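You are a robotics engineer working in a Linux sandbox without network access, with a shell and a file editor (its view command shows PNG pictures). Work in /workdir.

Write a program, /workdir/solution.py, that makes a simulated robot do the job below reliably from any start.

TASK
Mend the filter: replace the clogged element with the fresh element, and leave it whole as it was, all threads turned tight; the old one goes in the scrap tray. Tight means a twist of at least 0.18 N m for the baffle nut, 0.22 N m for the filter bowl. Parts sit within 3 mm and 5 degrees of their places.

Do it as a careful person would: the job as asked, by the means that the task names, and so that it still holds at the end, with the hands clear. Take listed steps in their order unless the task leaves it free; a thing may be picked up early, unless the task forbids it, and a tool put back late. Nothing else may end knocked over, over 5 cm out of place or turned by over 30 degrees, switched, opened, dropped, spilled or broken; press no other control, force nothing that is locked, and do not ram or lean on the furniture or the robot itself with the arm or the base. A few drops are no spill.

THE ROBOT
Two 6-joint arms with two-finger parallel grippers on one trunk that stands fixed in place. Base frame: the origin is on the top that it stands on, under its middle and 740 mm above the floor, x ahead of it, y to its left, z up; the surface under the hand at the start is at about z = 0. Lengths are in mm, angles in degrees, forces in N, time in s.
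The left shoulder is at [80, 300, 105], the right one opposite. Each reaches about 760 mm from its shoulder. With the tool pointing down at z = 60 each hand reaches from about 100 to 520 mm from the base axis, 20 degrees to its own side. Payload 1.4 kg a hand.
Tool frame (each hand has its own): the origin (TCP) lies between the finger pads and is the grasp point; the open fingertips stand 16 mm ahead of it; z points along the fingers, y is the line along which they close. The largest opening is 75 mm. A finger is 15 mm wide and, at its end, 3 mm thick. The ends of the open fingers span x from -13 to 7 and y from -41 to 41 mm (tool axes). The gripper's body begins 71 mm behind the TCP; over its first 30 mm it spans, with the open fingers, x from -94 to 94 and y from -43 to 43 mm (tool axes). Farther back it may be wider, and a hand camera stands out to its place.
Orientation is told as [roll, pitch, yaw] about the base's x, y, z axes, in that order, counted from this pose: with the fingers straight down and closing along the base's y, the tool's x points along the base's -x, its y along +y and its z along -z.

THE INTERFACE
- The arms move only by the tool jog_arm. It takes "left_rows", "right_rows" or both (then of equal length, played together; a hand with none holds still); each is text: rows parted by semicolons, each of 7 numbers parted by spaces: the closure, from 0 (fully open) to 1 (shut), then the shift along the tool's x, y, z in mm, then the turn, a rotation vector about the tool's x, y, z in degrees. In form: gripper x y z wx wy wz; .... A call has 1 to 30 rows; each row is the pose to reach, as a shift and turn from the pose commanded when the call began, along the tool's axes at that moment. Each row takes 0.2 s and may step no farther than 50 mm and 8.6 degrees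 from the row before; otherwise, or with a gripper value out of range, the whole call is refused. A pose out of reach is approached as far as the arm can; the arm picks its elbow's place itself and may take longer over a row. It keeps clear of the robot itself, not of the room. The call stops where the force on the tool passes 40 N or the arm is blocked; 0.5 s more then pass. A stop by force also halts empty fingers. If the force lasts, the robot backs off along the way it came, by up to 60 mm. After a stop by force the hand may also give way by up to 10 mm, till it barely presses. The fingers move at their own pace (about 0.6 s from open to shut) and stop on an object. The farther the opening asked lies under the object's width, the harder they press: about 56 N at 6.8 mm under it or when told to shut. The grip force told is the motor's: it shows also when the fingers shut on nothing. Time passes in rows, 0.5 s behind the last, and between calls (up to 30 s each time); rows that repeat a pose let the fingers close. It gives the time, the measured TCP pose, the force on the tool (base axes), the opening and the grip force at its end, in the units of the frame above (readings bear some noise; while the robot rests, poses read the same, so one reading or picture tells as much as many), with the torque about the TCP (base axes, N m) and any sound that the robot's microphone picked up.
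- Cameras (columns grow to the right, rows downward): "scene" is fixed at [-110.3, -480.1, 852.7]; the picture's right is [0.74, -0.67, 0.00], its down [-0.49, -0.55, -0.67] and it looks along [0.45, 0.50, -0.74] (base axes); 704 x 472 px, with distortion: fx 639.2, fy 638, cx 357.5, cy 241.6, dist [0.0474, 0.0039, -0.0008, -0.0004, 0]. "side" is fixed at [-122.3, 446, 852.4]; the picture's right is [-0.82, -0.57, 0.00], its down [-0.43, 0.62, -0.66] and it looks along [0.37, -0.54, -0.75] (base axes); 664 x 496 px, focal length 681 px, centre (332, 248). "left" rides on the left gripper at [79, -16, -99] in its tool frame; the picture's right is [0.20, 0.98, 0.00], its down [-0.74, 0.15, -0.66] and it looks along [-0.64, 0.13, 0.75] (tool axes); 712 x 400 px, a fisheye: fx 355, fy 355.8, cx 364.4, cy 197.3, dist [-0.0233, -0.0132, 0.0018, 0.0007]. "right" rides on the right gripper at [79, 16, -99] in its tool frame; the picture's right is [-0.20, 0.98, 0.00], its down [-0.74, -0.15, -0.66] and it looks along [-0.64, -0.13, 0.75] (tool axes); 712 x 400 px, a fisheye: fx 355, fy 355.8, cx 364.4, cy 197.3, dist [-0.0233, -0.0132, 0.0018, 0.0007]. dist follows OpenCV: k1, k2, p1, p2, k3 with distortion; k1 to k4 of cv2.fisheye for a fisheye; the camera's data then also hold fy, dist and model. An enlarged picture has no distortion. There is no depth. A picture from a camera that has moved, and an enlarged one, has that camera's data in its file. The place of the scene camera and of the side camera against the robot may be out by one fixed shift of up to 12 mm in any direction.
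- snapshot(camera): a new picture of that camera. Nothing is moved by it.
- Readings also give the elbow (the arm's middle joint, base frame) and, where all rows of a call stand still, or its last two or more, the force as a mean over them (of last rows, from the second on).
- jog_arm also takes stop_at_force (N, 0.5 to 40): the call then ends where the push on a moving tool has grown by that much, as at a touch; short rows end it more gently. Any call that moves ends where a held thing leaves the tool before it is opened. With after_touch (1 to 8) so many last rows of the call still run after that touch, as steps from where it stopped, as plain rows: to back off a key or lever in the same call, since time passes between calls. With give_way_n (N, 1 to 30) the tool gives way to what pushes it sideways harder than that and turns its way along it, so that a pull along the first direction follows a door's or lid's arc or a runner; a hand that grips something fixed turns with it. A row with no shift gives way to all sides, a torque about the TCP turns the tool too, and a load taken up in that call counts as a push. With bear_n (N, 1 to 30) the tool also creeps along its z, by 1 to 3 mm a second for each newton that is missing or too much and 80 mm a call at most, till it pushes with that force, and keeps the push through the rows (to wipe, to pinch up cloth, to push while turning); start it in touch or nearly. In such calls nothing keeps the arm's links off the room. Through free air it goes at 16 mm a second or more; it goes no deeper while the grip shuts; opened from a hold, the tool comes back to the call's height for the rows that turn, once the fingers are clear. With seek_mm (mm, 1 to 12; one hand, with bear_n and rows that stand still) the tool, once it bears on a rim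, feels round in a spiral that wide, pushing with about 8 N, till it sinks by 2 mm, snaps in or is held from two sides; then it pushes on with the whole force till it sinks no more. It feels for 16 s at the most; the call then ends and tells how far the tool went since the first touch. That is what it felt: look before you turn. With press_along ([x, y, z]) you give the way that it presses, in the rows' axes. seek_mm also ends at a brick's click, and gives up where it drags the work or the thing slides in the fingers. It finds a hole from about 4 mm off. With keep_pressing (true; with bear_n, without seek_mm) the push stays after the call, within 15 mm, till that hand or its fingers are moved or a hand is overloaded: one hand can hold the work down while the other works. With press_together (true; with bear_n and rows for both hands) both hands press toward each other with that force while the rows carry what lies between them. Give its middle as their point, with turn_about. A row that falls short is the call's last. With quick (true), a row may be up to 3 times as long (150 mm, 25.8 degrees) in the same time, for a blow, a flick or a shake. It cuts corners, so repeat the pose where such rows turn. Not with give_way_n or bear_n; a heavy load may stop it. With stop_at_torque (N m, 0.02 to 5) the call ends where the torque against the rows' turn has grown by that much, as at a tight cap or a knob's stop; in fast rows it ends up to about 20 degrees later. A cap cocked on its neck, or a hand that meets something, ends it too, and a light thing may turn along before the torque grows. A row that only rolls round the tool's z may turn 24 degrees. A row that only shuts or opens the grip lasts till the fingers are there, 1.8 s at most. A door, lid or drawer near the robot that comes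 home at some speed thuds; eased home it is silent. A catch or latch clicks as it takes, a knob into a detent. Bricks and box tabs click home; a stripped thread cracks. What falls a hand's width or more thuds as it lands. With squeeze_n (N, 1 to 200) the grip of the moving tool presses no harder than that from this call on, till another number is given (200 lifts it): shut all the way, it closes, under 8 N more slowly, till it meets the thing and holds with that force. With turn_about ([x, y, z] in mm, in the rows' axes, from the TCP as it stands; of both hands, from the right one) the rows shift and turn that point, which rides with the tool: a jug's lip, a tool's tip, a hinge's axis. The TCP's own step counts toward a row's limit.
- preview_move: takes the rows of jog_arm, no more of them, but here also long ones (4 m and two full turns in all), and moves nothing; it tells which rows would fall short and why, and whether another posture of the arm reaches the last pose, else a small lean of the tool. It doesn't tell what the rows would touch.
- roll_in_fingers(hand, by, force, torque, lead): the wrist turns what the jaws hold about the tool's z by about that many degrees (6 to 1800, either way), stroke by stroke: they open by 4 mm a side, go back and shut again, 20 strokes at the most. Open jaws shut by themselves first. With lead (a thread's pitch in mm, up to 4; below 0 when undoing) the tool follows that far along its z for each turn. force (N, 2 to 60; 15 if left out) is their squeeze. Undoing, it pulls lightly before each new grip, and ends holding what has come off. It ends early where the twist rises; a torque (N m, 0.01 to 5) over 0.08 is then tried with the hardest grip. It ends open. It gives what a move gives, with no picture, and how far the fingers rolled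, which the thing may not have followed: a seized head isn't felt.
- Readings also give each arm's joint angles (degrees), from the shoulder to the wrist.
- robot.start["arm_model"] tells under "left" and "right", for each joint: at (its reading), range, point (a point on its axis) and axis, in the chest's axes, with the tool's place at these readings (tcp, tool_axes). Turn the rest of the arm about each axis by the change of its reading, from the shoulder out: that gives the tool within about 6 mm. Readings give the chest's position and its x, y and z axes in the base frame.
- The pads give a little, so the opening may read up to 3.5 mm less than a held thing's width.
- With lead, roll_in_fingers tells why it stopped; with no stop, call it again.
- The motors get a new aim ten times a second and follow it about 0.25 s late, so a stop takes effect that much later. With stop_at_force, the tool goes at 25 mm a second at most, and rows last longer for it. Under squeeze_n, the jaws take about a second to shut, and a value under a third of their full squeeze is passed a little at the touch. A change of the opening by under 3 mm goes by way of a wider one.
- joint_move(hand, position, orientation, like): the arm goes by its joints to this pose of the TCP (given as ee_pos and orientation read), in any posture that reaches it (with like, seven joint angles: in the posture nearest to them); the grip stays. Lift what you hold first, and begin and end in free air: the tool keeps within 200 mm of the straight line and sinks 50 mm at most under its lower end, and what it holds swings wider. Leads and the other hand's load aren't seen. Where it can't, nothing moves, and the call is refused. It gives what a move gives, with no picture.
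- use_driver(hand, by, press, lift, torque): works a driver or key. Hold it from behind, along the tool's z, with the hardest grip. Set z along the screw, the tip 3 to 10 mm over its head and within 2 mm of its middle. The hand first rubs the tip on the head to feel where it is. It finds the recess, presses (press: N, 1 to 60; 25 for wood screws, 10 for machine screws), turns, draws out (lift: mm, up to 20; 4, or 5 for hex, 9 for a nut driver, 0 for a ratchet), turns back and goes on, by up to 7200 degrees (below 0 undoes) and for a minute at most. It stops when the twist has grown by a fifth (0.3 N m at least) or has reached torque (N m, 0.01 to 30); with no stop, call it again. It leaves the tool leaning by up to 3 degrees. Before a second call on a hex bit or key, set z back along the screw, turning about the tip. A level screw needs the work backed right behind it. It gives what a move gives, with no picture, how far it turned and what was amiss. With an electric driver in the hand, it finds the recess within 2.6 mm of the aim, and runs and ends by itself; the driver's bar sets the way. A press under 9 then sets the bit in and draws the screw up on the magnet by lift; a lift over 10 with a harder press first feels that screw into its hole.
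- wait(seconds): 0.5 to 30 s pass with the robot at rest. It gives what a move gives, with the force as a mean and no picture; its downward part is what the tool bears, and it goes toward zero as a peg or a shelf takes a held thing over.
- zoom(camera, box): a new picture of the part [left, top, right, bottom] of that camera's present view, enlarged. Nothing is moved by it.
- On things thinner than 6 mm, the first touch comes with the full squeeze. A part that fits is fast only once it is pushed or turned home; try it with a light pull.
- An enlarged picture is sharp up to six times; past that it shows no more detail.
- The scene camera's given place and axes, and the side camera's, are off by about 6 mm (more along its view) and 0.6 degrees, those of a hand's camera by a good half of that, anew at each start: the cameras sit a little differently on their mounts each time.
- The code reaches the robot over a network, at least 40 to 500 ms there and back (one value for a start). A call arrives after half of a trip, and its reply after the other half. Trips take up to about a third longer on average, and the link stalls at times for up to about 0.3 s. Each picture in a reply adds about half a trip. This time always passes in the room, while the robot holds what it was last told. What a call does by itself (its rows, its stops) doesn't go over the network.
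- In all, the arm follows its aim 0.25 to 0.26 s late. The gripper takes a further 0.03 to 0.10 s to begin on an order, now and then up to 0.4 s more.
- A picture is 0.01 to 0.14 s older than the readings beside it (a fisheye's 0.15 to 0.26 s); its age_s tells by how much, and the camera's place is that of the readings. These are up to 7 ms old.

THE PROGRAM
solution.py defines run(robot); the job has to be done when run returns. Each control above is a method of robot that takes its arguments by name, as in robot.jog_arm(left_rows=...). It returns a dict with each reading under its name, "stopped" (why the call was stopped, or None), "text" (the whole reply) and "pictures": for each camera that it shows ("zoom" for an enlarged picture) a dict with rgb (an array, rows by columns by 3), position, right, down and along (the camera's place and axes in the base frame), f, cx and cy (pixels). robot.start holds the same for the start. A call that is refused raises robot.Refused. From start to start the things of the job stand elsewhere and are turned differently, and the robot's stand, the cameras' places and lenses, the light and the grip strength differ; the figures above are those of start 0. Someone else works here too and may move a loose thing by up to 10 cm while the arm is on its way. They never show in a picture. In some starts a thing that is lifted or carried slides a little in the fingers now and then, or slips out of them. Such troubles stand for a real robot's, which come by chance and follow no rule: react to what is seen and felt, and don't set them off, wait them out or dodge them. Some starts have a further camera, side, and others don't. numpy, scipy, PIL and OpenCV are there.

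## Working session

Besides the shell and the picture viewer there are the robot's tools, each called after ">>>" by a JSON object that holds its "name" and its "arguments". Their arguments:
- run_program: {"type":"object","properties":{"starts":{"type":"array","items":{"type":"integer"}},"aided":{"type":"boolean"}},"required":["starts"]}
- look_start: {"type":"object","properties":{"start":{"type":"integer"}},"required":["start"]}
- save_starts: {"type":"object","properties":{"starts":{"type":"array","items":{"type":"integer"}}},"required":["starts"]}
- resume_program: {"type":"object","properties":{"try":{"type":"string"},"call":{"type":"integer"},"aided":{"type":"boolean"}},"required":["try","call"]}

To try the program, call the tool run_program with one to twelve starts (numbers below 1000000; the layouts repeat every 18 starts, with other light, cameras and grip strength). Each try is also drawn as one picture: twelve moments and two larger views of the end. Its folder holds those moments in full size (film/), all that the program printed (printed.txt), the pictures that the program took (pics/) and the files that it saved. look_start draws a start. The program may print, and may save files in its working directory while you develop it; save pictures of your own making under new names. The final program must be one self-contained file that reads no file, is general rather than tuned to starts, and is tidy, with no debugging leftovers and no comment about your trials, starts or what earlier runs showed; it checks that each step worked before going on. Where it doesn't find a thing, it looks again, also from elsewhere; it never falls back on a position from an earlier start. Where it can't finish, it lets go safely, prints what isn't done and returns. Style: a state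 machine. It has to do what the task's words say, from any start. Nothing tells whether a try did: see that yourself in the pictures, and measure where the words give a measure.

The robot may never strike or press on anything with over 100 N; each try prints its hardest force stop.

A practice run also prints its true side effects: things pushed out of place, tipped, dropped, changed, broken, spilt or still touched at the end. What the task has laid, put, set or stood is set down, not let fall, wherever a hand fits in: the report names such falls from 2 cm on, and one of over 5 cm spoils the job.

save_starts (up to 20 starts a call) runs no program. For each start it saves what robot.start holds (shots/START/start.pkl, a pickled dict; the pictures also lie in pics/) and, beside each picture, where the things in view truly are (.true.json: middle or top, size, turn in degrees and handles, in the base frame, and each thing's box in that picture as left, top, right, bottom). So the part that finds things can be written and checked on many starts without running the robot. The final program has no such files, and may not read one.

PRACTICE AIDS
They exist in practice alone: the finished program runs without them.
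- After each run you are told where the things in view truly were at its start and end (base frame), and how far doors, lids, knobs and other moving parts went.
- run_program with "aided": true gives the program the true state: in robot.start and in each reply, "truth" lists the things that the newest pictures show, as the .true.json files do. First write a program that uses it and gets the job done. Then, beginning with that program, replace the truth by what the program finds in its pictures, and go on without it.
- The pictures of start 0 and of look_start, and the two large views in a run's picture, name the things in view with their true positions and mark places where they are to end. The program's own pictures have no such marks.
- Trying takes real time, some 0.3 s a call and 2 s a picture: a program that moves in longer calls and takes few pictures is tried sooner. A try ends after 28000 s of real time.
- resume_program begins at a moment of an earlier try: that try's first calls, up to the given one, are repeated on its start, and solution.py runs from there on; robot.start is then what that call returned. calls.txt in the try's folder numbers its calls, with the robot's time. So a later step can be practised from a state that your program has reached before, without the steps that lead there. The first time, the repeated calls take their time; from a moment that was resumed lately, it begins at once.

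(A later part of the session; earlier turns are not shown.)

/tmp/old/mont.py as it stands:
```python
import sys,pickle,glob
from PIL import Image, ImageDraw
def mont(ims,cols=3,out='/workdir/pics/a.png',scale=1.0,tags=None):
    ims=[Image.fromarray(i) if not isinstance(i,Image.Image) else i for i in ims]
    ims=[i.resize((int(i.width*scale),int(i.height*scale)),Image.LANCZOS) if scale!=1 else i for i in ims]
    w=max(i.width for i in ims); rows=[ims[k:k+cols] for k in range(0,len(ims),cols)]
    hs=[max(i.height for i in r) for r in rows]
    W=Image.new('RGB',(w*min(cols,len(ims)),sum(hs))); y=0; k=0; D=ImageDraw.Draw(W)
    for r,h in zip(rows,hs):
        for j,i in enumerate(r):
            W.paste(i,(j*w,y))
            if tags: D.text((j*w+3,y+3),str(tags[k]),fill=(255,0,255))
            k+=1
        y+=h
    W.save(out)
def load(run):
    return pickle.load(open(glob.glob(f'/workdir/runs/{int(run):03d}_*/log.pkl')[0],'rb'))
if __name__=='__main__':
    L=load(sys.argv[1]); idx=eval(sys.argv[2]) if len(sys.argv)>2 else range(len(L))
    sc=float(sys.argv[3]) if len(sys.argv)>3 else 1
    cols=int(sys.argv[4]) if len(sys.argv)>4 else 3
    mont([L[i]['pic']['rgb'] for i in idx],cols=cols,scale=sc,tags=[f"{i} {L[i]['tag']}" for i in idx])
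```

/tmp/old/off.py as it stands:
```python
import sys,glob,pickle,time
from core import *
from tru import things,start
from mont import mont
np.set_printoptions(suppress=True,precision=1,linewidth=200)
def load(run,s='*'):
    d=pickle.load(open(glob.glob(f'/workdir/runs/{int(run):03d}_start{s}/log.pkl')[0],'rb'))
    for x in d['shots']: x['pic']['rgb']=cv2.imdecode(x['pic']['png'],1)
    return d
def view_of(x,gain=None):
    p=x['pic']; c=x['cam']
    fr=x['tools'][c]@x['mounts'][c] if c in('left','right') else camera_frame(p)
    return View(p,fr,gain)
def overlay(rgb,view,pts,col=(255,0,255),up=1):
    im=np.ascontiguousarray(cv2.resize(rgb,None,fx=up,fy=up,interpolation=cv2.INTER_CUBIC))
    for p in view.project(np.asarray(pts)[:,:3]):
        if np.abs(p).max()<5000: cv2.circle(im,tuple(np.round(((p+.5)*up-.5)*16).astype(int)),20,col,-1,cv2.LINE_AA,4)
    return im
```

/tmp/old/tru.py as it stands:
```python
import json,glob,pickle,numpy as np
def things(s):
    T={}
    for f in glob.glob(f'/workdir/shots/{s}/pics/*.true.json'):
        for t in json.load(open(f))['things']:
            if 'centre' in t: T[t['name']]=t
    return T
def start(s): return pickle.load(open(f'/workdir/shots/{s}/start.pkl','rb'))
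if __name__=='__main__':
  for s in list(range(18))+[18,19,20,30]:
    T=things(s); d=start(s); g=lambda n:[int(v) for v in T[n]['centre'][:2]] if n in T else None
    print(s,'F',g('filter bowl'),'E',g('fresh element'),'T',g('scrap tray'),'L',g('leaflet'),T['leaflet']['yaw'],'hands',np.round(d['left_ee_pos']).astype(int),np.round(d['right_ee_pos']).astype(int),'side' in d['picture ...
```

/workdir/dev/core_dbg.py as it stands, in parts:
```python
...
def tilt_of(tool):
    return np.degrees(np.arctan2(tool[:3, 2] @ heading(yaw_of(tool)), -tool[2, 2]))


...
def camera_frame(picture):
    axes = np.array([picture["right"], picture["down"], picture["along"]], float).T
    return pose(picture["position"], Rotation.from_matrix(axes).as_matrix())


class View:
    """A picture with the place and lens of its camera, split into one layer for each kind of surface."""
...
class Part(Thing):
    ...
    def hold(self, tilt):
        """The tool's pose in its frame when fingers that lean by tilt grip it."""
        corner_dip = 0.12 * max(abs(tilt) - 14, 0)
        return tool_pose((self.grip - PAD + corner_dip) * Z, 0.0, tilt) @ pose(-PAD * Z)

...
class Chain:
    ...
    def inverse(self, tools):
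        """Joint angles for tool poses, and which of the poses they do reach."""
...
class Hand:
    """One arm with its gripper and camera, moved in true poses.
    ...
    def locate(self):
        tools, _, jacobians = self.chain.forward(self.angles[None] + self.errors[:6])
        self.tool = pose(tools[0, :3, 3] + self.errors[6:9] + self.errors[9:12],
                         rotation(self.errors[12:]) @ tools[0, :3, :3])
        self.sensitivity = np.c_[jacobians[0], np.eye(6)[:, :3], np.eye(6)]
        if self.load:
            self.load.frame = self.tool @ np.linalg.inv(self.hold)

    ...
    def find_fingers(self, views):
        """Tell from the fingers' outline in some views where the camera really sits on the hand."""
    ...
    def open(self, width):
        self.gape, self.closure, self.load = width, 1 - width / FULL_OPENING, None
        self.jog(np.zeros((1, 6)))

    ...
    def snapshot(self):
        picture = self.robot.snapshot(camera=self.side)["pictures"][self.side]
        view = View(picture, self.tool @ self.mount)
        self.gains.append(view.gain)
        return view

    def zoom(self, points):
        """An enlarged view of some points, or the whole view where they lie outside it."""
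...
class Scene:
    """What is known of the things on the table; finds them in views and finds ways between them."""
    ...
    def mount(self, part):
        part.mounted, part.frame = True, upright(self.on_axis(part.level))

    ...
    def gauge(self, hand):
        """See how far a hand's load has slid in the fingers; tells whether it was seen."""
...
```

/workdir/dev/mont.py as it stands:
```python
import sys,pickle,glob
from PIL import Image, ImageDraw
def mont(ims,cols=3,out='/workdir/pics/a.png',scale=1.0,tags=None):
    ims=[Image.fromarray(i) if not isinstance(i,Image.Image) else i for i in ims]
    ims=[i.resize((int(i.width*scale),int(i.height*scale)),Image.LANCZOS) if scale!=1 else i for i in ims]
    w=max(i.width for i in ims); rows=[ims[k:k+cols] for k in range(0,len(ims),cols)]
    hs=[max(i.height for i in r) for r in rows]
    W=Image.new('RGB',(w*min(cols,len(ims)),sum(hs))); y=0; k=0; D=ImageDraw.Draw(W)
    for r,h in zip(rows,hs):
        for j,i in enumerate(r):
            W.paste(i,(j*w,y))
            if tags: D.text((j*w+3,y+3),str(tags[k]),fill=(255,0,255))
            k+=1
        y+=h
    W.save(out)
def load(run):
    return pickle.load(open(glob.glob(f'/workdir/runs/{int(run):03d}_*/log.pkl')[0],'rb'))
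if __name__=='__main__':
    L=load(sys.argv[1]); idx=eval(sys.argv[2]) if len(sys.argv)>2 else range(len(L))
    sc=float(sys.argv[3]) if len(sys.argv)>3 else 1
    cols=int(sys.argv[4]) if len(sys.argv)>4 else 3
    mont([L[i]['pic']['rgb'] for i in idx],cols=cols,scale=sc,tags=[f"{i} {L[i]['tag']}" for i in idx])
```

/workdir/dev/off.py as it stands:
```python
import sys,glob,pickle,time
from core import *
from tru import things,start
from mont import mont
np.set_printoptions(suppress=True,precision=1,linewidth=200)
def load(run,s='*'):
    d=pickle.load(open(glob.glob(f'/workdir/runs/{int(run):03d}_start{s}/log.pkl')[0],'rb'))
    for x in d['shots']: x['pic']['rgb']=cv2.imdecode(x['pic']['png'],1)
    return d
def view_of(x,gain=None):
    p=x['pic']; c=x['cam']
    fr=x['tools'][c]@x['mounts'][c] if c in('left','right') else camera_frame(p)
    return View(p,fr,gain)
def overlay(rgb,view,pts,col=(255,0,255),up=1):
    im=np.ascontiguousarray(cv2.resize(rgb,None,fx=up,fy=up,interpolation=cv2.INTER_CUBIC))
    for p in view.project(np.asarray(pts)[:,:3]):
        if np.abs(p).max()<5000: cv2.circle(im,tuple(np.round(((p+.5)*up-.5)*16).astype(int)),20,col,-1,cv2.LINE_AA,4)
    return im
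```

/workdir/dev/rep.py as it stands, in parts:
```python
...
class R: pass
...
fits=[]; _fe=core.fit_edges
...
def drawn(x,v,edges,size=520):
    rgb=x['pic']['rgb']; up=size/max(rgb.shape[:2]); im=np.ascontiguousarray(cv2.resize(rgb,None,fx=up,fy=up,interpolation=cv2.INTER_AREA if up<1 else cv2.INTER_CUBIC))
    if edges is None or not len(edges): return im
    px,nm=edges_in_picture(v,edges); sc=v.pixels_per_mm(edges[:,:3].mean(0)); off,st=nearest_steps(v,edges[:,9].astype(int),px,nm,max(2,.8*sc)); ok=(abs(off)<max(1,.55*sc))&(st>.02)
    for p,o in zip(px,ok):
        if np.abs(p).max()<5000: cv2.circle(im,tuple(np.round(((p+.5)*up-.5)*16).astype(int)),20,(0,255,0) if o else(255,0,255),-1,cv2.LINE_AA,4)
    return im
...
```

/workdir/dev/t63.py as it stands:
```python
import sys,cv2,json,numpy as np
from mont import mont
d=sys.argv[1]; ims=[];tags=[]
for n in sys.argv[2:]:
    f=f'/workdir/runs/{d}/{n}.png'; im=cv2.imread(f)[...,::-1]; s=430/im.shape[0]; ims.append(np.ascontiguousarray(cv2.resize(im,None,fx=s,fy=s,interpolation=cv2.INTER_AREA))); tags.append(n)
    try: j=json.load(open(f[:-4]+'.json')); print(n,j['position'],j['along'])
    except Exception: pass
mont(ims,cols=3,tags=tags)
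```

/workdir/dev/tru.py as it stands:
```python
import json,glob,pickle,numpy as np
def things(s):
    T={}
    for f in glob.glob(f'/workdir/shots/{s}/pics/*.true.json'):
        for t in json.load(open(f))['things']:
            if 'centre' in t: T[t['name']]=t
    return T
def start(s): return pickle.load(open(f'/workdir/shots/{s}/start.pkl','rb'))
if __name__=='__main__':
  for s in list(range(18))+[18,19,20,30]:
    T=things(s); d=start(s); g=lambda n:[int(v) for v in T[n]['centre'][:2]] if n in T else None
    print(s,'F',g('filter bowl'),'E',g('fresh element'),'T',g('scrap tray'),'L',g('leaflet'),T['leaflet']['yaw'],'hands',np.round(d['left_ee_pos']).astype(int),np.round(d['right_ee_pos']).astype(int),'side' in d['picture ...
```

```bash
cd /workdir/runs/046_start304; ls film; ls pics | tail -24 | tr '\n' ' '; cat /workdir/dev/build.sh; cd /workdir/dev; python3 - <<'E'
import json,glob
for f in sorted(glob.glob('/workdir/runs/046_start304/pics/*.json'))[-7:]:
    j=json.load(open(f)); print(f[-16:],{k:j[k] for k in j if k in('position','along','right','camera','clock','age_s')})
E
python3 -c "
import tru
for t in tru.things(304%18): print(t)
" 2>&1 | cut -c1-220 | head -20
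```

```text
00_0s.png
01_24s.png
02_60s.png
03_87s.png
04_118s.png
05_153s.png
06_219s.png
07_273s.png
08_342s.png
09_432s.png
10_599s.png
11_698s.png
273_zoom.json 273_zoom.png 281_zoom.json 281_zoom.png 288_zoom.json 288_zoom.png 296_zoom.json 296_zoom.png 300_zoom.json 300_zoom.png 301_zoom.json 301_zoom.png 312_zoom.json 312_zoom.png 339_zoom.json 339_zoom.png 385_zoom.json 385_zoom.png 391_zoom.json 391_zoom.png 403_zoom.json 403_zoom.png 404_zoom.json 404_zoom.png #!/bin/bash
# build.sh [tail files...]: core + optional development tails -> solution.py
cd /workdir/dev
cat src/*.py "$@" > ../solution.py; cp ../solution.py core_dbg.py; cat src/*.py > core.py
python3 -c "import ast;ast.parse(open('/workdir/solution.py').read())"
cs/301_zoom.json {'position': [304.9, -175.4, 231.6], 'right': [-0.9004, -0.4325, -0.046], 'along': [-0.2563, 0.6129, -0.7474], 'age_s': 0.208}
cs/312_zoom.json {'position': [303.9, -176.8, 218.6], 'right': [-0.9057, -0.4204, -0.0556], 'along': [-0.2468, 0.629, -0.7371], 'age_s': 0.225}
cs/339_zoom.json {'position': [304.0, -178.7, 216.5], 'right': [-0.9042, -0.4245, -0.0466], 'along': [-0.2512, 0.617, -0.7458], 'age_s': 0.216}
cs/385_zoom.json {'position': [67.8, -157.5, 222.6], 'right': [-0.8623, 0.5062, 0.0106], 'along': [0.3425, 0.5984, -0.7243], 'age_s': 0.212}
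cs/391_zoom.json {'position': [67.7, -157.1, 172.4], 'right': [-0.8667, 0.4988, 0.0013], 'along': [0.3449, 0.6011, -0.721], 'age_s': 0.209}
cs/403_zoom.json {'position': [291.6, -170.7, 251.9], 'right': [-0.897, -0.4398, -0.0442], 'along': [-0.2846, 0.6512, -0.7035], 'age_s': 0.23}
cs/404_zoom.json {'position': [291.6, -170.7, 252.0], 'right': [-0.897, -0.4397, -0.0445], 'along': [-0.2844, 0.6511, -0.7037], 'age_s': 0.205}
fresh element
baffle nut
filter bowl
clogged element
scrap tray
leaflet
```

```bash
cd /workdir/dev; cat rep.py | head -60; cat t54.py | head -30; cat tru.py; ls ../runs/046_start304/pics | grep png | head -14 | tr '\n' ' '; cat ../runs/046_start304/pics/404_zoom.json; python3 -c "
import tru
for k,t in tru.things(16).items(): print(k,{a:t[a] for a in t if a in ('centre','turn','top')})
"
```

```text
"""replay helpers for trace logs"""
from off import *
import core
class R: pass
_S={}
_load=load
def load(run,s='*'):
    d=_load(run,s)
    for x in d['shots']: x['log']=d
    return d
def gain_of(x,h):
    d=x['log']; k='gain'+h.side
    if k not in d: d[k]=np.median([View(y['pic'],y['hands'][h.side]['tool']@y['hands'][h.side]['mount']).gain for y in d['shots'] if y['cam']==h.side and y['pic'].get('model')=='fisheye'][:3],0)
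    return d[k]
def scene_at(x):
    if 'S' not in _S:
        r=R(); r.start=start(0); _S['S']=Scene([Hand(r,k) for k in('right','left')])
    S=_S['S']
    for t in S.things:
        if t.name not in('shoulder','mast'): t.frame=x['frames'].get(t.name)
    for h in S.hands:
        d=x['hands'][h.side]; h.mount=d['mount'].copy();  h.errors=d['errors'].copy(); h.spread=d['spread'].copy(); h.reading=d['reading']; h.opening=d['opening']; h.hold=d['hold']
        h.load=next((p for p in S.parts if p.name==d['load']),None); h.angles=h.chain.inverse(h.reading[None])[0][0]; h.locate()
        h.errors[9:12]+=(d['tool']-h.tool)[:3,3]; h.errors[12:]+=difference(d['tool'],h.tool)[3:]; h.locate()
    h=next((h for h in S.hands if h.side==x['cam']),None); p=x['pic']
    v=View(p,h.tool@h.mount,None if p.get("model")=="fisheye" else gain_of(x,h)) if h else View(p,camera_frame(p))
    if h: h.zoom=lambda pts:v
    return S,h,v
def shot(d,n): return next(x for x in d['shots'] if x['n']==n)
fits=[]; _fe=core.fit_edges
def _fit(view,edges_at,*a,**k):
    f=_fe(view,edges_at,*a,**k); fits.append((f,edges_at(f.frame))); return f
core.fit_edges=_fit
def drawn(x,v,edges,size=520):
    rgb=x['pic']['rgb']; up=size/max(rgb.shape[:2]); im=np.ascontiguousarray(cv2.resize(rgb,None,fx=up,fy=up,interpolation=cv2.INTER_AREA if up<1 else cv2.INTER_CUBIC))
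    if edges is None or not len(edges): return im
    px,nm=edges_in_picture(v,edges); sc=v.pixels_per_mm(edges[:,:3].mean(0)); off,st=nearest_steps(v,edges[:,9].astype(int),px,nm,max(2,.8*sc)); ok=(abs(off)<max(1,.55*sc))&(st>.02)
    for p,o in zip(px,ok):
        if np.abs(p).max()<5000: cv2.circle(im,tuple(np.round(((p+.5)*up-.5)*16).astype(int)),20,(0,255,0) if o else(255,0,255),-1,cv2.LINE_AA,4)
    return im
def show(run,s,ns,cols=3,size=520):
    d=load(run,s); ims=[]; tags=[]
    for n in ns:
        x=shot(d,n); S,h,v=scene_at(x); del fits[:]; st=x['stack']; fr=v.frame.copy()
        if 'gauge' in st: r=S.gauge(h)
        elif 'look_at' in st:
            c=v.on_level([v.size/2],15)[0]; th=min([t for t in [S.tray,*S.parts] if t.frame is not None and t is not h.load],key=lambda t:np.linalg.norm(t.frame[:3,3]-c)+(t is S.tray and not h.load)*30); r=S.match(v,th,[th.frame],18)
        elif S.filter.frame is not None: r=S.correct(h,v,whole_filter_edges if st[0]=='SURVEY' else None)
        v.frame=fr; f,e=fits[-1] if fits else(None,None)
        ims.append(drawn(x,v,e,size)); tags.append('%d %s '%(n,st[-1])+('q%.2f n%d'%(f.quality,f.count) if f else ''))
    mont(ims,cols=cols,tags=tags)
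if __name__=='__main__': show(sys.argv[1],sys.argv[2],eval(sys.argv[3]),*[int(a) for a in sys.argv[4:]])
"finger fits over recorded runs"
from rep import *
import re
for run in eval(sys.argv[1]):
  for f in sorted(glob.glob('/workdir/runs/%03d_start*/log.pkl'%run)):
    s=f.split('start')[1].split('/')[0]; d=pickle.load(open(f,'rb')); out=[]
    for side in('right','left'):
        xs=[x for x in d['shots'] if x['cam']==side]
        if len(xs)<4: continue
        old=xs[3]['hands'][side]['mount']; vs=[]
        for x in xs[:3]:
            x['pic']['rgb']=cv2.imdecode(x['pic']['png'],1); hd=x['hands'][side]; vs.append(View(x['pic'],hd['tool']@hd['mount'],None))
        r=R(); r.start=start(0) if 'h' not in globals() else r0.start; r0=r; h=Hand(r,side); h.mount=hd['mount'].copy(); h.opening=hd['opening']; m0=h.mount.copy(); del fits[:]; t=time.time()
        ok=h.find_fingers(vs); out.append('%s q%s cam%s vs old %.1f'%(side[0],' '.join('%.0f'%(100*a[0].quality) for a in fits),(local(m0,h.mount[:3,3])).round().astype(int),np.linalg.norm(difference(h.mount,old)[:3])))
    print(run,s,' | '.join(out),flush=True)
import json,glob,pickle,numpy as np
def things(s):
    T={}
    for f in glob.glob(f'/workdir/shots/{s}/pics/*.true.json'):
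        for t in json.load(open(f))['things']:
            if 'centre' in t: T[t['name']]=t
    return T
def start(s): return pickle.load(open(f'/workdir/shots/{s}/start.pkl','rb'))
if __name__=='__main__':
  for s in list(range(18))+[18,19,20,30]:
    T=things(s); d=start(s); g=lambda n:[int(v) for v in T[n]['centre'][:2]] if n in T else None
    print(s,'F',g('filter bowl'),'E',g('fresh element'),'T',g('scrap tray'),'L',g('leaflet'),T['leaflet']['yaw'],'hands',np.round(d['left_ee_pos']).astype(int),np.round(d['right_ee_pos']).astype(int),'side' in d['pictures'])
000_left.png 000_right.png 000_scene.png 000_side.png 009_zoom.png 012_zoom.png 016_zoom.png 018_right.png 022_right.png 025_right.png 029_zoom.png 032_zoom.png 036_zoom.png 043_zoom.png {"position": [291.6, -170.7, 252.0], "right": [-0.897, -0.4397, -0.0445], "down": [-0.3383, 0.6186, 0.7091], "along": [-0.2844, 0.6511, -0.7037], "f": 583.8, "cx": 396.8, "cy": 290.4, "age_s": 0.205}fresh element {'centre': [397.0, -87.0, 20.0]}
baffle nut {'centre': [280.0, -110.0, 99.0]}
filter bowl {'centre': [280.0, -110.0, 99.0]}
clogged element {'centre': [280.0, -110.0, 70.0]}
scrap tray {'centre': [290.0, 110.0, 13.0]}
leaflet {'centre': [591.0, -10.0, 133.0]}
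```

```bash
cd /workdir/dev; cat > t64.py <<'E'
"gauge on pictures of an unaided run: t64.py RUNDIR side part tilt 'finger zooms' 'pics'"
from rep import *
import json
def pic(d,n):
    p=json.load(open(f'/workdir/runs/{d}/pics/{n}.json')); p['rgb']=cv2.imread(f'/workdir/runs/{d}/pics/{n}.png')[...,::-1].copy(); return p
def setup(d,side,fz,wide):
    r=R(); r.start=start(0); S=Scene([Hand(r,k) for k in('right','left')]); h=next(x for x in S.hands if x.side==side); m0=h.mount.copy()
    vs=[View(pic(d,n),camera_frame(pic(d,n))) for n in fz]; h.find_fingers(vs)
    g=np.median([View(pic(d,n),camera_frame(pic(d,n))).gain for n in wide],0)
    return S,h,m0,g
def put(S,h,m0,g,p,part,tilt):
    h.reading=camera_frame(p)@np.linalg.inv(m0); h.angles=h.chain.inverse(h.reading[None])[0][0]; h.load=part; h.hold=part.hold(tilt); h.opening=part.width; part.mounted=False; h.locate()
    v=View(p,h.tool@h.mount,g); h.zoom=lambda pts:v; return v
if __name__=='__main__':
    d='046_start304'; S,h,m0,g=setup(d,'right',['009_zoom','012_zoom','016_zoom'],['018_right','022_right','025_right']); print(h.mount[:3,3],g)
    ims=[];tags=[]
    for n in('391_zoom','404_zoom'):
        p=pic(d,n); v=put(S,h,m0,g,p,S.bowl,0); del fits[:]; t=time.time(); r=S.gauge(h); f,e=max(fits,key=lambda a:a[0].quality)
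        print(n,r,[(round(a.quality,2),a.count) for a,_ in fits],h.hold[:3,3],tilt_of(h.hold),time.time()-t); ims.append(drawn(dict(pic=p),v,e,640)); tags.append(n)
    mont(ims,cols=2,tags=tags)
E
python3 t64.py
```

```text
[  86.    20.8 -104.5] [0.9 0.9 0.9]
391_zoom True [(np.float64(0.95), 136)] [ 0.3  0.1 38.8] -0.6287549550262148 0.053499698638916016
404_zoom False [(np.float64(0.24), 35)] [ 0.  0. 39.] 0.0 0.056261301040649414
```

View /workdir/pics/a.png

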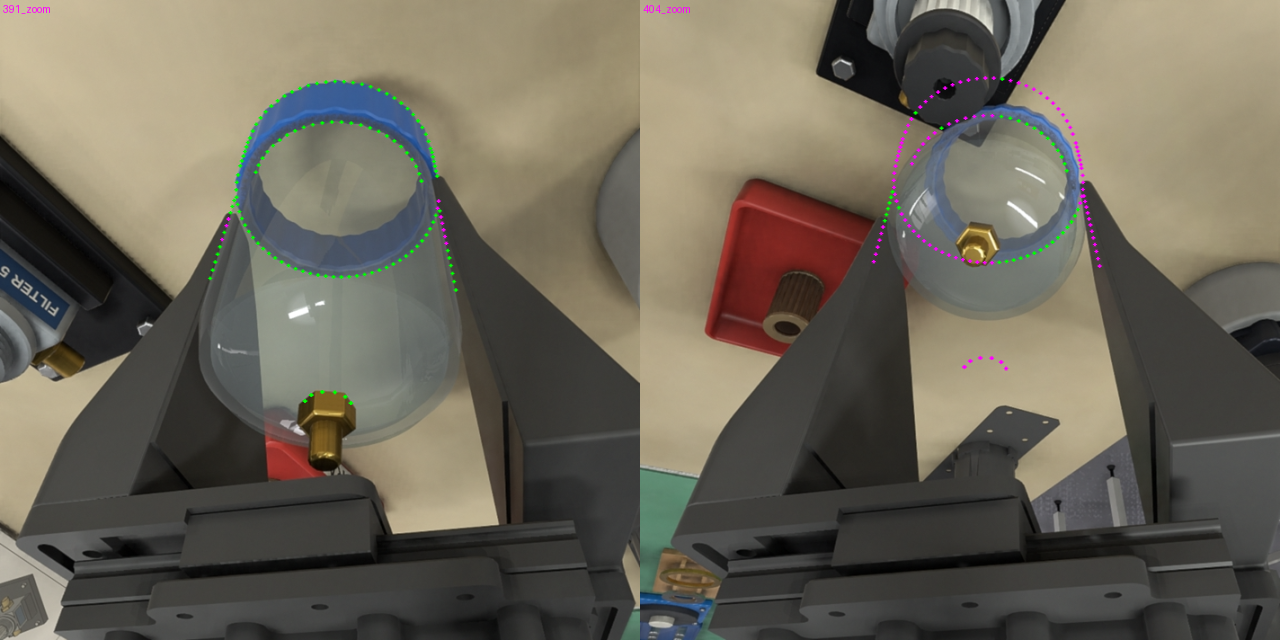

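```bash
cd /workdir/dev; cat > peek.py <<'E'


def run(robot):
    s=robot.start
    print(s['text'][:1500]); print(s.get('stopped'))
    for c in('right','scene','side'):
        r=robot.snapshot(camera=c)
        for t in r.get('truth',[]):
            if t['name'] in('filter bowl','baffle nut'): print(c,t)
    robot.zoom(camera='side',box=[250,80,500,270]); robot.zoom(camera='scene',box=[250,100,520,280])
E
./build.sh peek.py
```

```text
(no output)
```

>>> {"name": "resume_program", "arguments": {"try": "046_start304", "call": 349, "aided": true}}

```text
start 304: the program ran to its end; ended at 589 s after 5 calls; force stops 0; side effects: filter bowl is still touched; picture: runs/047_start304/film.png
truly, at the start (base frame, mm): fresh element middle [397.0, -87.0, 20.0], turned -129.0 degrees; baffle nut middle [280.0, -110.0, 99.0], turned -90.0 degrees; filter bowl middle [280.0, -110.0, 99.0], turned -90.0 degrees; clogged element middle [280.0, -110.0, 70.0], turned -90.0 degrees; scrap tray top [290.0, 110.0, 4.0], turned -90.0 degrees; scrap tray middle [290.0, 110.0, 13.0], turned -90.0 degrees; leaflet middle [591.0, -10.0, 133.0], turned -107.0 degrees
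truly, at the end (base frame, mm): fresh element middle [280.0, -109.0, 70.0], turned -120.0 degrees; baffle nut middle [280.0, -110.0, 99.0], turned -19.0 degrees; filter bowl middle [242.0, -116.0, 123.0], turned 50.0 degrees; clogged element middle [294.0, 117.0, 24.0], turned -71.0 degrees; scrap tray top [290.0, 110.0, 4.0], turned -90.0 degrees; scrap tray middle [290.0, 110.0, 13.0], turned -90.0 degrees; leaflet middle [591.0, -10.0, 133.0], turned -107.0 degrees
clock: 588.9
left_ee_pos: [176.8, 432.3, 140.0]
left_orientation: [-1.9, -1.3, 46.1]
left_ft_force: [0.6, -0.3, 0.0]
left_mean force: [-0.16, 0.14, -0.01]
left_moment: [0.02, -0.03, 0.02]
left_gripper_width: 74.7
left_gripper_force: 0.1
left_joint angles: [-49.6, -12.3, 0.0, 111.9, 79.2, 88.0, -3.5]
left_elbow: [36.4, 271.1, 362.4]
right_ee_pos: [246.0, -111.4, 159.2]
right_orientation: [2.3, -3.0, 127.0]
right_ft_force: [-5.8, -1.3, -0.4]
right_mean force: [-6.31, -0.73, -0.1]
right_moment: [0.0, 0.27, -0.02]
right_gripper_width: 53.9
right_gripper_force: 28.3
right_joint angles: [52.4, 2.3, 0.0, 94.1, 85.0, 86.5, -74.7]
right_elbow: [77.8, -276.5, 368.8]
right joints allow a turn about the tool's z of: [210.0, -40.0]
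chest position: [0.1, 0.1, 105.0]
chest axes: [[1.0, 0.0, 0.0], [0.0, 1.0, 0.0], [0.0, 0.0, 1.0]]
None
right {'name': 'baffle nut', 'centre': [280.0, -110.0, 99.0], 'size': [34.0, 34.0, 18.0], 'yaw': -19.0, 'tilt': 0, 'foot_top_z': [90.0, 108.0]}
right {'name': 'filter bowl', 'centre': [242.0, -116.0, 123.0], 'size': [59.0, 59.0, 97.0], 'yaw': 50.0, 'tilt': 12, 'foot_top_z': [68.0, 178.0]}
scene {'name': 'baffle nut', 'centre': [280.0, -110.0, 99.0], 'size': [34.0, 34.0, 18.0], 'yaw': -19.0, 'tilt': 0, 'foot_top_z': [90.0, 108.0]}
scene {'name': 'filter bowl', 'centre': [242.0, -116.0, 123.0], 'size': [59.0, 59.0, 97.0], 'yaw': 50.0, 'tilt': 12, 'foot_top_z': [68.0, 178.0]}
side {'name': 'baffle nut', 'centre': [280.0, -110.0, 99.0], 'size': [34.0, 34.0, 18.0], 'yaw': -19.0, 'tilt': 0, 'foot_top_z': [90.0, 108.0]}
side {'name': 'filter bowl', 'centre': [242.0, -116.0, 123.0], 'size': [59.0, 59.0, 97.0], 'yaw': 50.0, 'tilt': 12, 'foot_top_z': [68.0, 178.0]}
```

```bash
cd /workdir/dev; ./build.sh; ls ../runs/047_start304/pics | tail -12 | tr '\n' ' '; python3 t63.py 047_start304 $(cd ../runs/047_start304; ls pics/*.png | tail -5 | sed 's/.png//') >/dev/null
```

```text
396_right.json 396_right.png 397_scene.json 397_scene.png 398_side.json 398_side.png 399_zoom.json 399_zoom.png 400_zoom.json 400_zoom.png 
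```

View /workdir/pics/a.png

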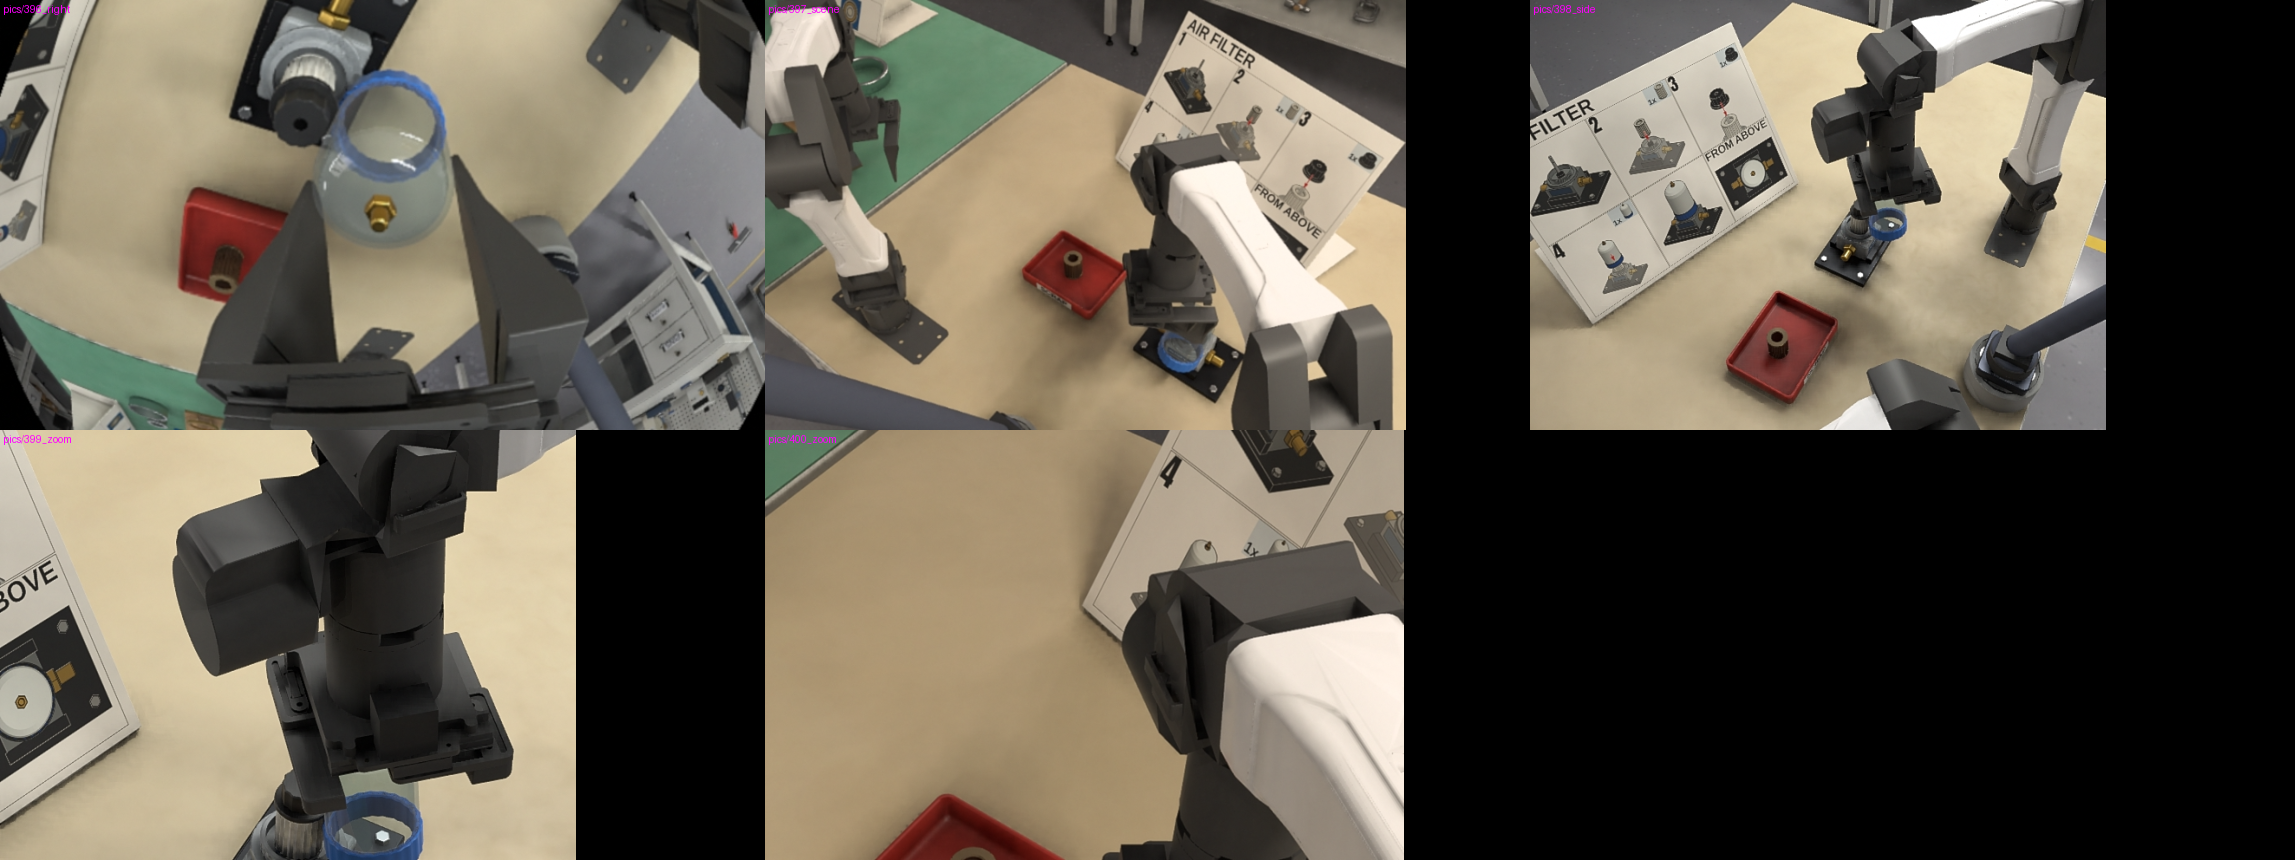

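```bash
cd /workdir/runs/046_start304; awk '$1+0>=360{print $4, $1, $2}' calls.txt | awk '{if($1!=p){if(p)print p,n,first,t; p=$1;n=0;first=$2;t=$3} n++} END{print p,n,first,t}'; cd /workdir/dev; cat mock.py; cat t55.py
```

```text
jog_arm 4 360 599.0
preview_move 827 364 605.3
jog_arm 2 1191 687.0
preview_move 5 1193 688.9
jog_arm 2 1198 694.7
import sys,time
from off import *
import core
class Ref(Exception): pass
class Mock:
    Refused=Ref
    def __init__(s,n):
        s.start=start(n); s.r={k:v for k,v in s.start.items() if k not in('pictures','arm_model')}; s.r['stopped']=None; s.t=0; s.n=0; s.worst=[]
    def preview_move(s,**kw):
        side='left' if 'left_rows' in kw else 'right'; h=[h for h in s.job.hands if h.side==side][0]; s.pv=getattr(s,'pv',0)+1
        rows=np.array([[float(v) for v in r.split()] for r in kw[side+'_rows'].split(';')]); assert len(rows)<=30
        B=h.reading@pose(rows[:,1:4],rotation(rows[:,4:])); JO=h.chain.forward(h.chain.inverse(B)[0])[1]; m=-1 if side=='left' else 1
        def seg(p,a,b):
            d=b-a; t=np.clip(((p-a)*d).sum(-1)/(d*d).sum(-1),0,1); return np.linalg.norm(p-a-t[...,None]*d,axis=-1)
        P=apply(B,[[-11,34,-11],[-11,-34,-11],[-8,46,-64],[-8,-46,-64],[83,18*m,-139]])
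        g=np.minimum.reduce([seg(P,JO[:,None,1],JO[:,None,2])+17]+[seg(P,o.chain.base,o.chain.base+Z*(38 if o is h else 200)) for o in s.job.hands]).min(1)-87
        return dict(text='ok' if g.min()>0 else 'fall short: row %d'%((g<=0).argmax()+1)+(' no clear posture' if g[-1]<0 else ''))
    def jog_arm(s,**kw):
        side='left' if 'left_rows' in kw else 'right'; h=[h for h in s.job.hands if h.side==side][0]
        rows=np.array([[float(v) for v in r.split()] for r in kw[side+'_rows'].split(';')]); assert len(rows)<=30
        P=np.concatenate([np.eye(4)[None],pose(rows[:,1:4],rotation(rows[:,4:]))]); d=difference(P[1:],P[:-1])
        k=3 if kw.get('quick') else 1
        if np.linalg.norm(d[:,:3],axis=1).max()>50*k or np.linalg.norm(d[:,3:],axis=1).max()>8.6*k: raise Ref('row too long %s'%np.linalg.norm(d[:,3:],axis=1).round(1))
        T=h.reading@P[-1]; s.t+=0.2*len(rows)+0.9; s.n+=1; r=s.r; r['stopped']=None
        q,ok=h.chain.inverse(h.reading@P[1:])
        if not ok.all() or (q<h.chain.limits[:,0]).any() or (q>h.chain.limits[:,1]).any(): print('   LIMIT',side,s.state,q.min(0).round(),q.max(0).round())
        if 'bear_n' in kw and not rows[:,1:].any(): T=raised(T,-4)
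        if 'stop_at_torque' in kw and h.load.backed_off<100: r['stopped']='torque'
        r[side+'_moment']=[0,0,r[side+'_moment'][2]+0.1 if len(rows)==4 else 0]
        r[side+'_ee_pos']=T[:3,3]; r[side+'_orientation']=Rotation.from_matrix(T[:3,:3]@FINGERS_DOWN).as_euler('xyz',degrees=True)
        if rows[0,0]>0.99:
            if r[side+'_gripper_width']!=getattr(h,'w',None):
                tcp=h.tool[:3,3]; p=min([p for p in s.job.scene.parts if p.frame is not None],key=lambda p:np.linalg.norm(p.frame[:3,3]+p.grip*Z-tcp)); h.w=r[side+'_gripper_width']=p.width
        else: r[side+'_gripper_width']=75*(1-rows[0,0])
        return dict(r)
def go(n,seed=0,verbose=False):
    m=Mock(n); J=m.job=Job(m); S=J.scene; T=things(n); rng=np.random.default_rng(seed)
    g=lambda k,yaw=0:upright([*T[k]['centre'][:2],0],yaw)
    S.leaflet.frame=g('leaflet',T['leaflet']['yaw']+90); notes=[]
    def look_round(h):
        J.use(h)
        for l in h.lookouts[::-1]+h.lookouts: J.travel(h,l,40)
        S.filter.frame=g('filter bowl'); S.tray.frame=g('scrap tray'); S.fresh.frame=g('fresh element')
        for p in S.assembly()[1:]: S.mount(p)
        if seed: h.errors[:9]=rng.normal(size=9)*[*[2.0]*6,7,7,4]; h.locate()
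        return []
    J.look_round=look_round; J.take_bearings=lambda *a:True; J.look_at=lambda *a:True; J.sits_on_filter=lambda *a:True; S.gauge=lambda h:True
    J.comes_up=lambda h: m.state.startswith('REM') and h.load.backed_off>=360*6/h.load.thread.pitch
    for k,f in list(J.states.items()):
        def w(k=k,f=f): m.state=k.name; return f()
        J.states[k]=w
    cg=J.reach_for
    def choose(p,*a):
        st=cg(p,*a); h=st.hand; notes.append('%s:%s%.0f/%.0f m%.0f'%(p.name.split()[p.name[0] in'fb' and p.name[1]!='r'][:3],h.side[0],tilt_of(st.hold),wrapped(bearing(st.frame[:3,0])-h.azimuth(st.frame[:3,3])),st.merit)); return st
    J.reach_for=choose; rt=S.route
    def route(h,*a):
        t=rt(h,*a)
        if t is not None: c=S.clearance(h,t,h.opening); m.worst.append((round(c.min()),m.state,h.side[0]))
        return t
    S.route=route; sd=J.set_down
    def set_down(h,f): notes.append('@%.0f,%.0f'%tuple(f[:2,3])); sd(h,f)
    J.set_down=set_down
    t=time.time(); J.run(); print(n,' | '.join(notes),'calls',m.n,'pv',m.pv,'t %.0f'%m.t,'cpu %.0f'%(time.time()-t),sorted(m.worst)[:3],'park',[p.frame[:2,3].round() for p in()])
if __name__=='__main__':
    for n in eval(sys.argv[1]): go(n,int(sys.argv[2]) if len(sys.argv)>2 else 0)
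"mock with noisy estimates"
import mock,io,contextlib
from mock import *
T0=mock.things
def noisy(n,seed):
    rng=np.random.default_rng([n,seed]); T=T0(n); shift=np.r_[rng.normal(size=2)*8,0]
    for k,t in T.items(): t['centre']=np.array(t['centre'])+shift+np.r_[rng.normal(size=2)*(8 if k=='leaflet' else 3),0]
    T['leaflet']['yaw']+=rng.normal()*2; return T
for seed in eval(sys.argv[2]):
    for n in eval(sys.argv[1]):
        mock.things=lambda n:noisy(n,seed); b=io.StringIO()
        try:
            with contextlib.redirect_stdout(b): go(n,seed*100+n)
        except Exception as e:
            import traceback; b.write('CRASH '+traceback.format_exc()[-400:])
        t=b.getvalue(); L=t.strip().split('\n')
        print(seed,n,'ok' if len(L)==2 and 'mended' in t else 'ODD '+' || '.join(dict.fromkeys(l[:200] for l in L)),L[-1].split('calls')[-1][:60] if 'calls' in L[-1] else '',flush=True)
```

```bash
cd /workdir/runs; grep -h "the commanded" */log.txt | sed -E 's/[0-9]+(\.[0-9]+)?/N/g' | sort | uniq -c | sort -rn | head; grep -h " pv " */log.txt | sed -E 's/[0-9]+(\.[0-9]+)?/N/g' | sort | uniq -c | sort -rn | head -12; grep -h -A3 "  miss" 04*/log.txt 03[6-9]*/log.txt| grep miss | sed -E 's/ +/ /g' | awk '{print}' | cut -c1-110 | sort -k3,3 | awk '{c[$3]++; if(c[$3]<5)print} END{for(k in c)print k,c[k]}'; grep -rh "commanded" */printed.txt | cut -c1-400 | sed -E 's/[0-9]+(\.[0-9]+)?/N/g'| sort | uniq -c | sort -rn | head
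```

```text
    168      ! N stopped in row N (right hand): the torque grew by the amount asked; the commanded pose is now the measured one
     41      ! N stopped in row N (left hand): the torque grew by the amount asked; the commanded pose is now the measured one
     23      ! N stopped in row N (right hand): the torque grew by the amount asked; the commanded pose is now the measured on
     12      ! N stopped in row N (right hand): the held thing left the tool; the commanded pose is now the measured one
      2      ! N stopped in row N (left hand): the held thing left the tool; the commanded pose is now the measured one
      1 reset [ N.  -N   N. ] [ N -N -N] stopped in row N (right hand): the force on the tool changed | ["right joints allow a turn about the tool's z of: [N, -N]", "stopped in row N (right hand): the force on the tool changed by as much as was asked; the commanded pose now lies on the row's line, as far along as the tool got"]
      1 reset [ N -N   N] [-N -N  N. ] stopped in row N (right hand): the force on the tool changed | ["right joints allow a turn about the tool's z of: [N, -N]", "stopped in row N (right hand): the force on the tool changed by as much as was asked; the commanded pose now lies on the row's line, as far along as the tool got"]
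      1 reset [ N -N   N] [-N  N -N] stopped in row N (right hand): the force on the tool changed | ["right joints allow a turn about the tool's z of: [N, -N]", "stopped in row N (right hand): the force on the tool changed by as much as was asked; the commanded pose now lies on the row's line, as far along as the tool got"]
      1 reset [ N -N   N] [-N  N  N] stopped in row N (right hand): the force on the tool changed | ["right joints allow a turn about the tool's z of: [N, -N]", "stopped in row N (right hand): the force on the tool changed by as much as was asked; the commanded pose now lies on the row's line, as far along as the tool got"]
      1 SETBACK N the right hand was stopped: stopped in row N (right hand): the force on the tool changed by as much as was asked; the commanded pose now lies on the row's line, as far along as the tool got
    422      pv N row N: the arm would meet the robot's body; short by N mm and N degrees; another posture of the arm reaches the last pose)
    124      pv N row N: the arm would meet the other arm; short by N mm and N degrees; no clear posture reaches the last pose from here; it does with the tool tu
     71      pv N row N: joint N at its end 
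     43      pv N row N: the arm would meet the robot's body; short by N mm and N degrees; no clear posture reaches the last pose from here; it does with the tool 
     31      pv N row N: the arm would meet the other arm; short by N mm and N degrees; no clear posture reaches the last pose from here; it does with the tool tur
     29      pv N row N: joint N, N at its end 
     19      pv N row N: the arm would meet the robot's body; short by N mm and N degrees; no clear posture reaches the last pose from here; it does with the too
     16      pv N row N: the arm would meet the robot's body; short by N mm and N degrees; no clear posture reaches the last pose from here; it does with the tool
     15      pv N row N: the arm would meet the robot's body; short by N mm and N degrees; no clear posture reaches the last pose from here)
     14      pv N row N: the arm would meet the robot's body; short by N mm and N degrees; no clear posture reaches the last pose from here; it does with the tool t
      4      pv N row N: the arm can't take that pose from this posture; short by N mm and N degrees; another posture of the arm reaches the last pose)
      1      pv N row N: the arm would meet the other arm; short by N mm and N degrees; another posture of the arm reaches the last pose)
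 miss 232 FIT_FRESH [-2. 0.6 -7.4 -0.5 0.8 0.2] []
 miss 217 SCRAP_CLOGGED [ 49.4 261.4 0.5 -2. -3.4 58. ] []
 miss 38 SURVEY [-7.5 -3. 0.9 -0.4 0.1 0.2] []
 miss 52 SURVEY [ 8.1 -1.3 0.6 -0.2 -0.8 1. ] []
 miss 108 approach [-32.1 58.9 88.9 -0.5 -5.8 42.6] ['heard', 'stopped in row 14 (right hand)']
 miss 162 approach [-2.8 -1.9 9.2 -0.9 -0.1 -0.7] []
 miss 183 approach [-4.9 1.9 56.6 -0. 0.2 0.3] ['heard', 'stopped in row 24 (left hand)']
 miss 187 approach [-0.8 0.6 7. 0.2 -0.2 0.4] []
 miss 1062 lift [ -0.2 2.7 -14.4 1.6 0.5 -0. ] []
 miss 213 lift [ 5.8 9.9 -0.3 1.3 -0.8 -0.1] []
 miss 287 lift [ 0.4 4.8 -8.8 1.4 0.2 -0.1] []
 miss 311 lift [-3.4 -1.6 -9.2 -0.6 1.1 0. ] []
SCRAP_CLOGGED 1
approach 11
lift 5
SURVEY 2
FIT_FRESH 1
      1 Setback in 'put the fresh element in': the right hand was stopped: stopped in row N (right hand): the force on the tool changed by as much as was asked; the commanded pose now lies on the row's line, as far along as the tool got
```

```bash
cd /workdir/runs; grep -h "sound" */log.txt | sed -E 's/[0-9]+(\.[0-9]+)?/N/g' | sort | uniq -c | sort -rn | head -12; grep -rh -i "out of reach\|fell short\|falls short" */printed.txt | cut -c1-420 | sed -E 's/[0-9]+(\.[0-9]+)?/N/g'| sort | uniq -c | sort -rn | head -5;  grep -l "miss 217 SCRAP" */log.txt | head; grep -h "   !" */log.txt | sed -E 's/[0-9]+(\.[0-9]+)?/N/g' | sort | uniq -c | sort -rn | head -20
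```

```text
      4      sound N ['heard: thud']
      2      sound N ['ched as far as the arm can: row N (row N: the arm would meet the other arm; short by N mm and N degrees)']
      1      sound N ["as the arm can: row N (row N: the arm can't take that pose from this posture; short by N mm and N degrees)"]
      1 right hand out of reach, approached as far as the arm can: row N (row N: the arm would meet the robot's body; short by N mm and N degrees)
040_start232/log.txt
    168      ! N stopped in row N (right hand): the torque grew by the amount asked; the commanded pose is now the measured one
     41      ! N stopped in row N (left hand): the torque grew by the amount asked; the commanded pose is now the measured one
     23      ! N stopped in row N (right hand): the torque grew by the amount asked; the commanded pose is now the measured on
     12      ! N stopped in row N (right hand): the held thing left the tool; the commanded pose is now the measured one
      2      ! N stopped in row N (left hand): the held thing left the tool; the commanded pose is now the measured one
      1      ! N stopped in row N (right hand): the force on the tool passed its limit at N N (the readings are from after the
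      1      ! N stopped in row N (right hand): the force on the tool changed by as much as was asked; the commanded pose now l
```

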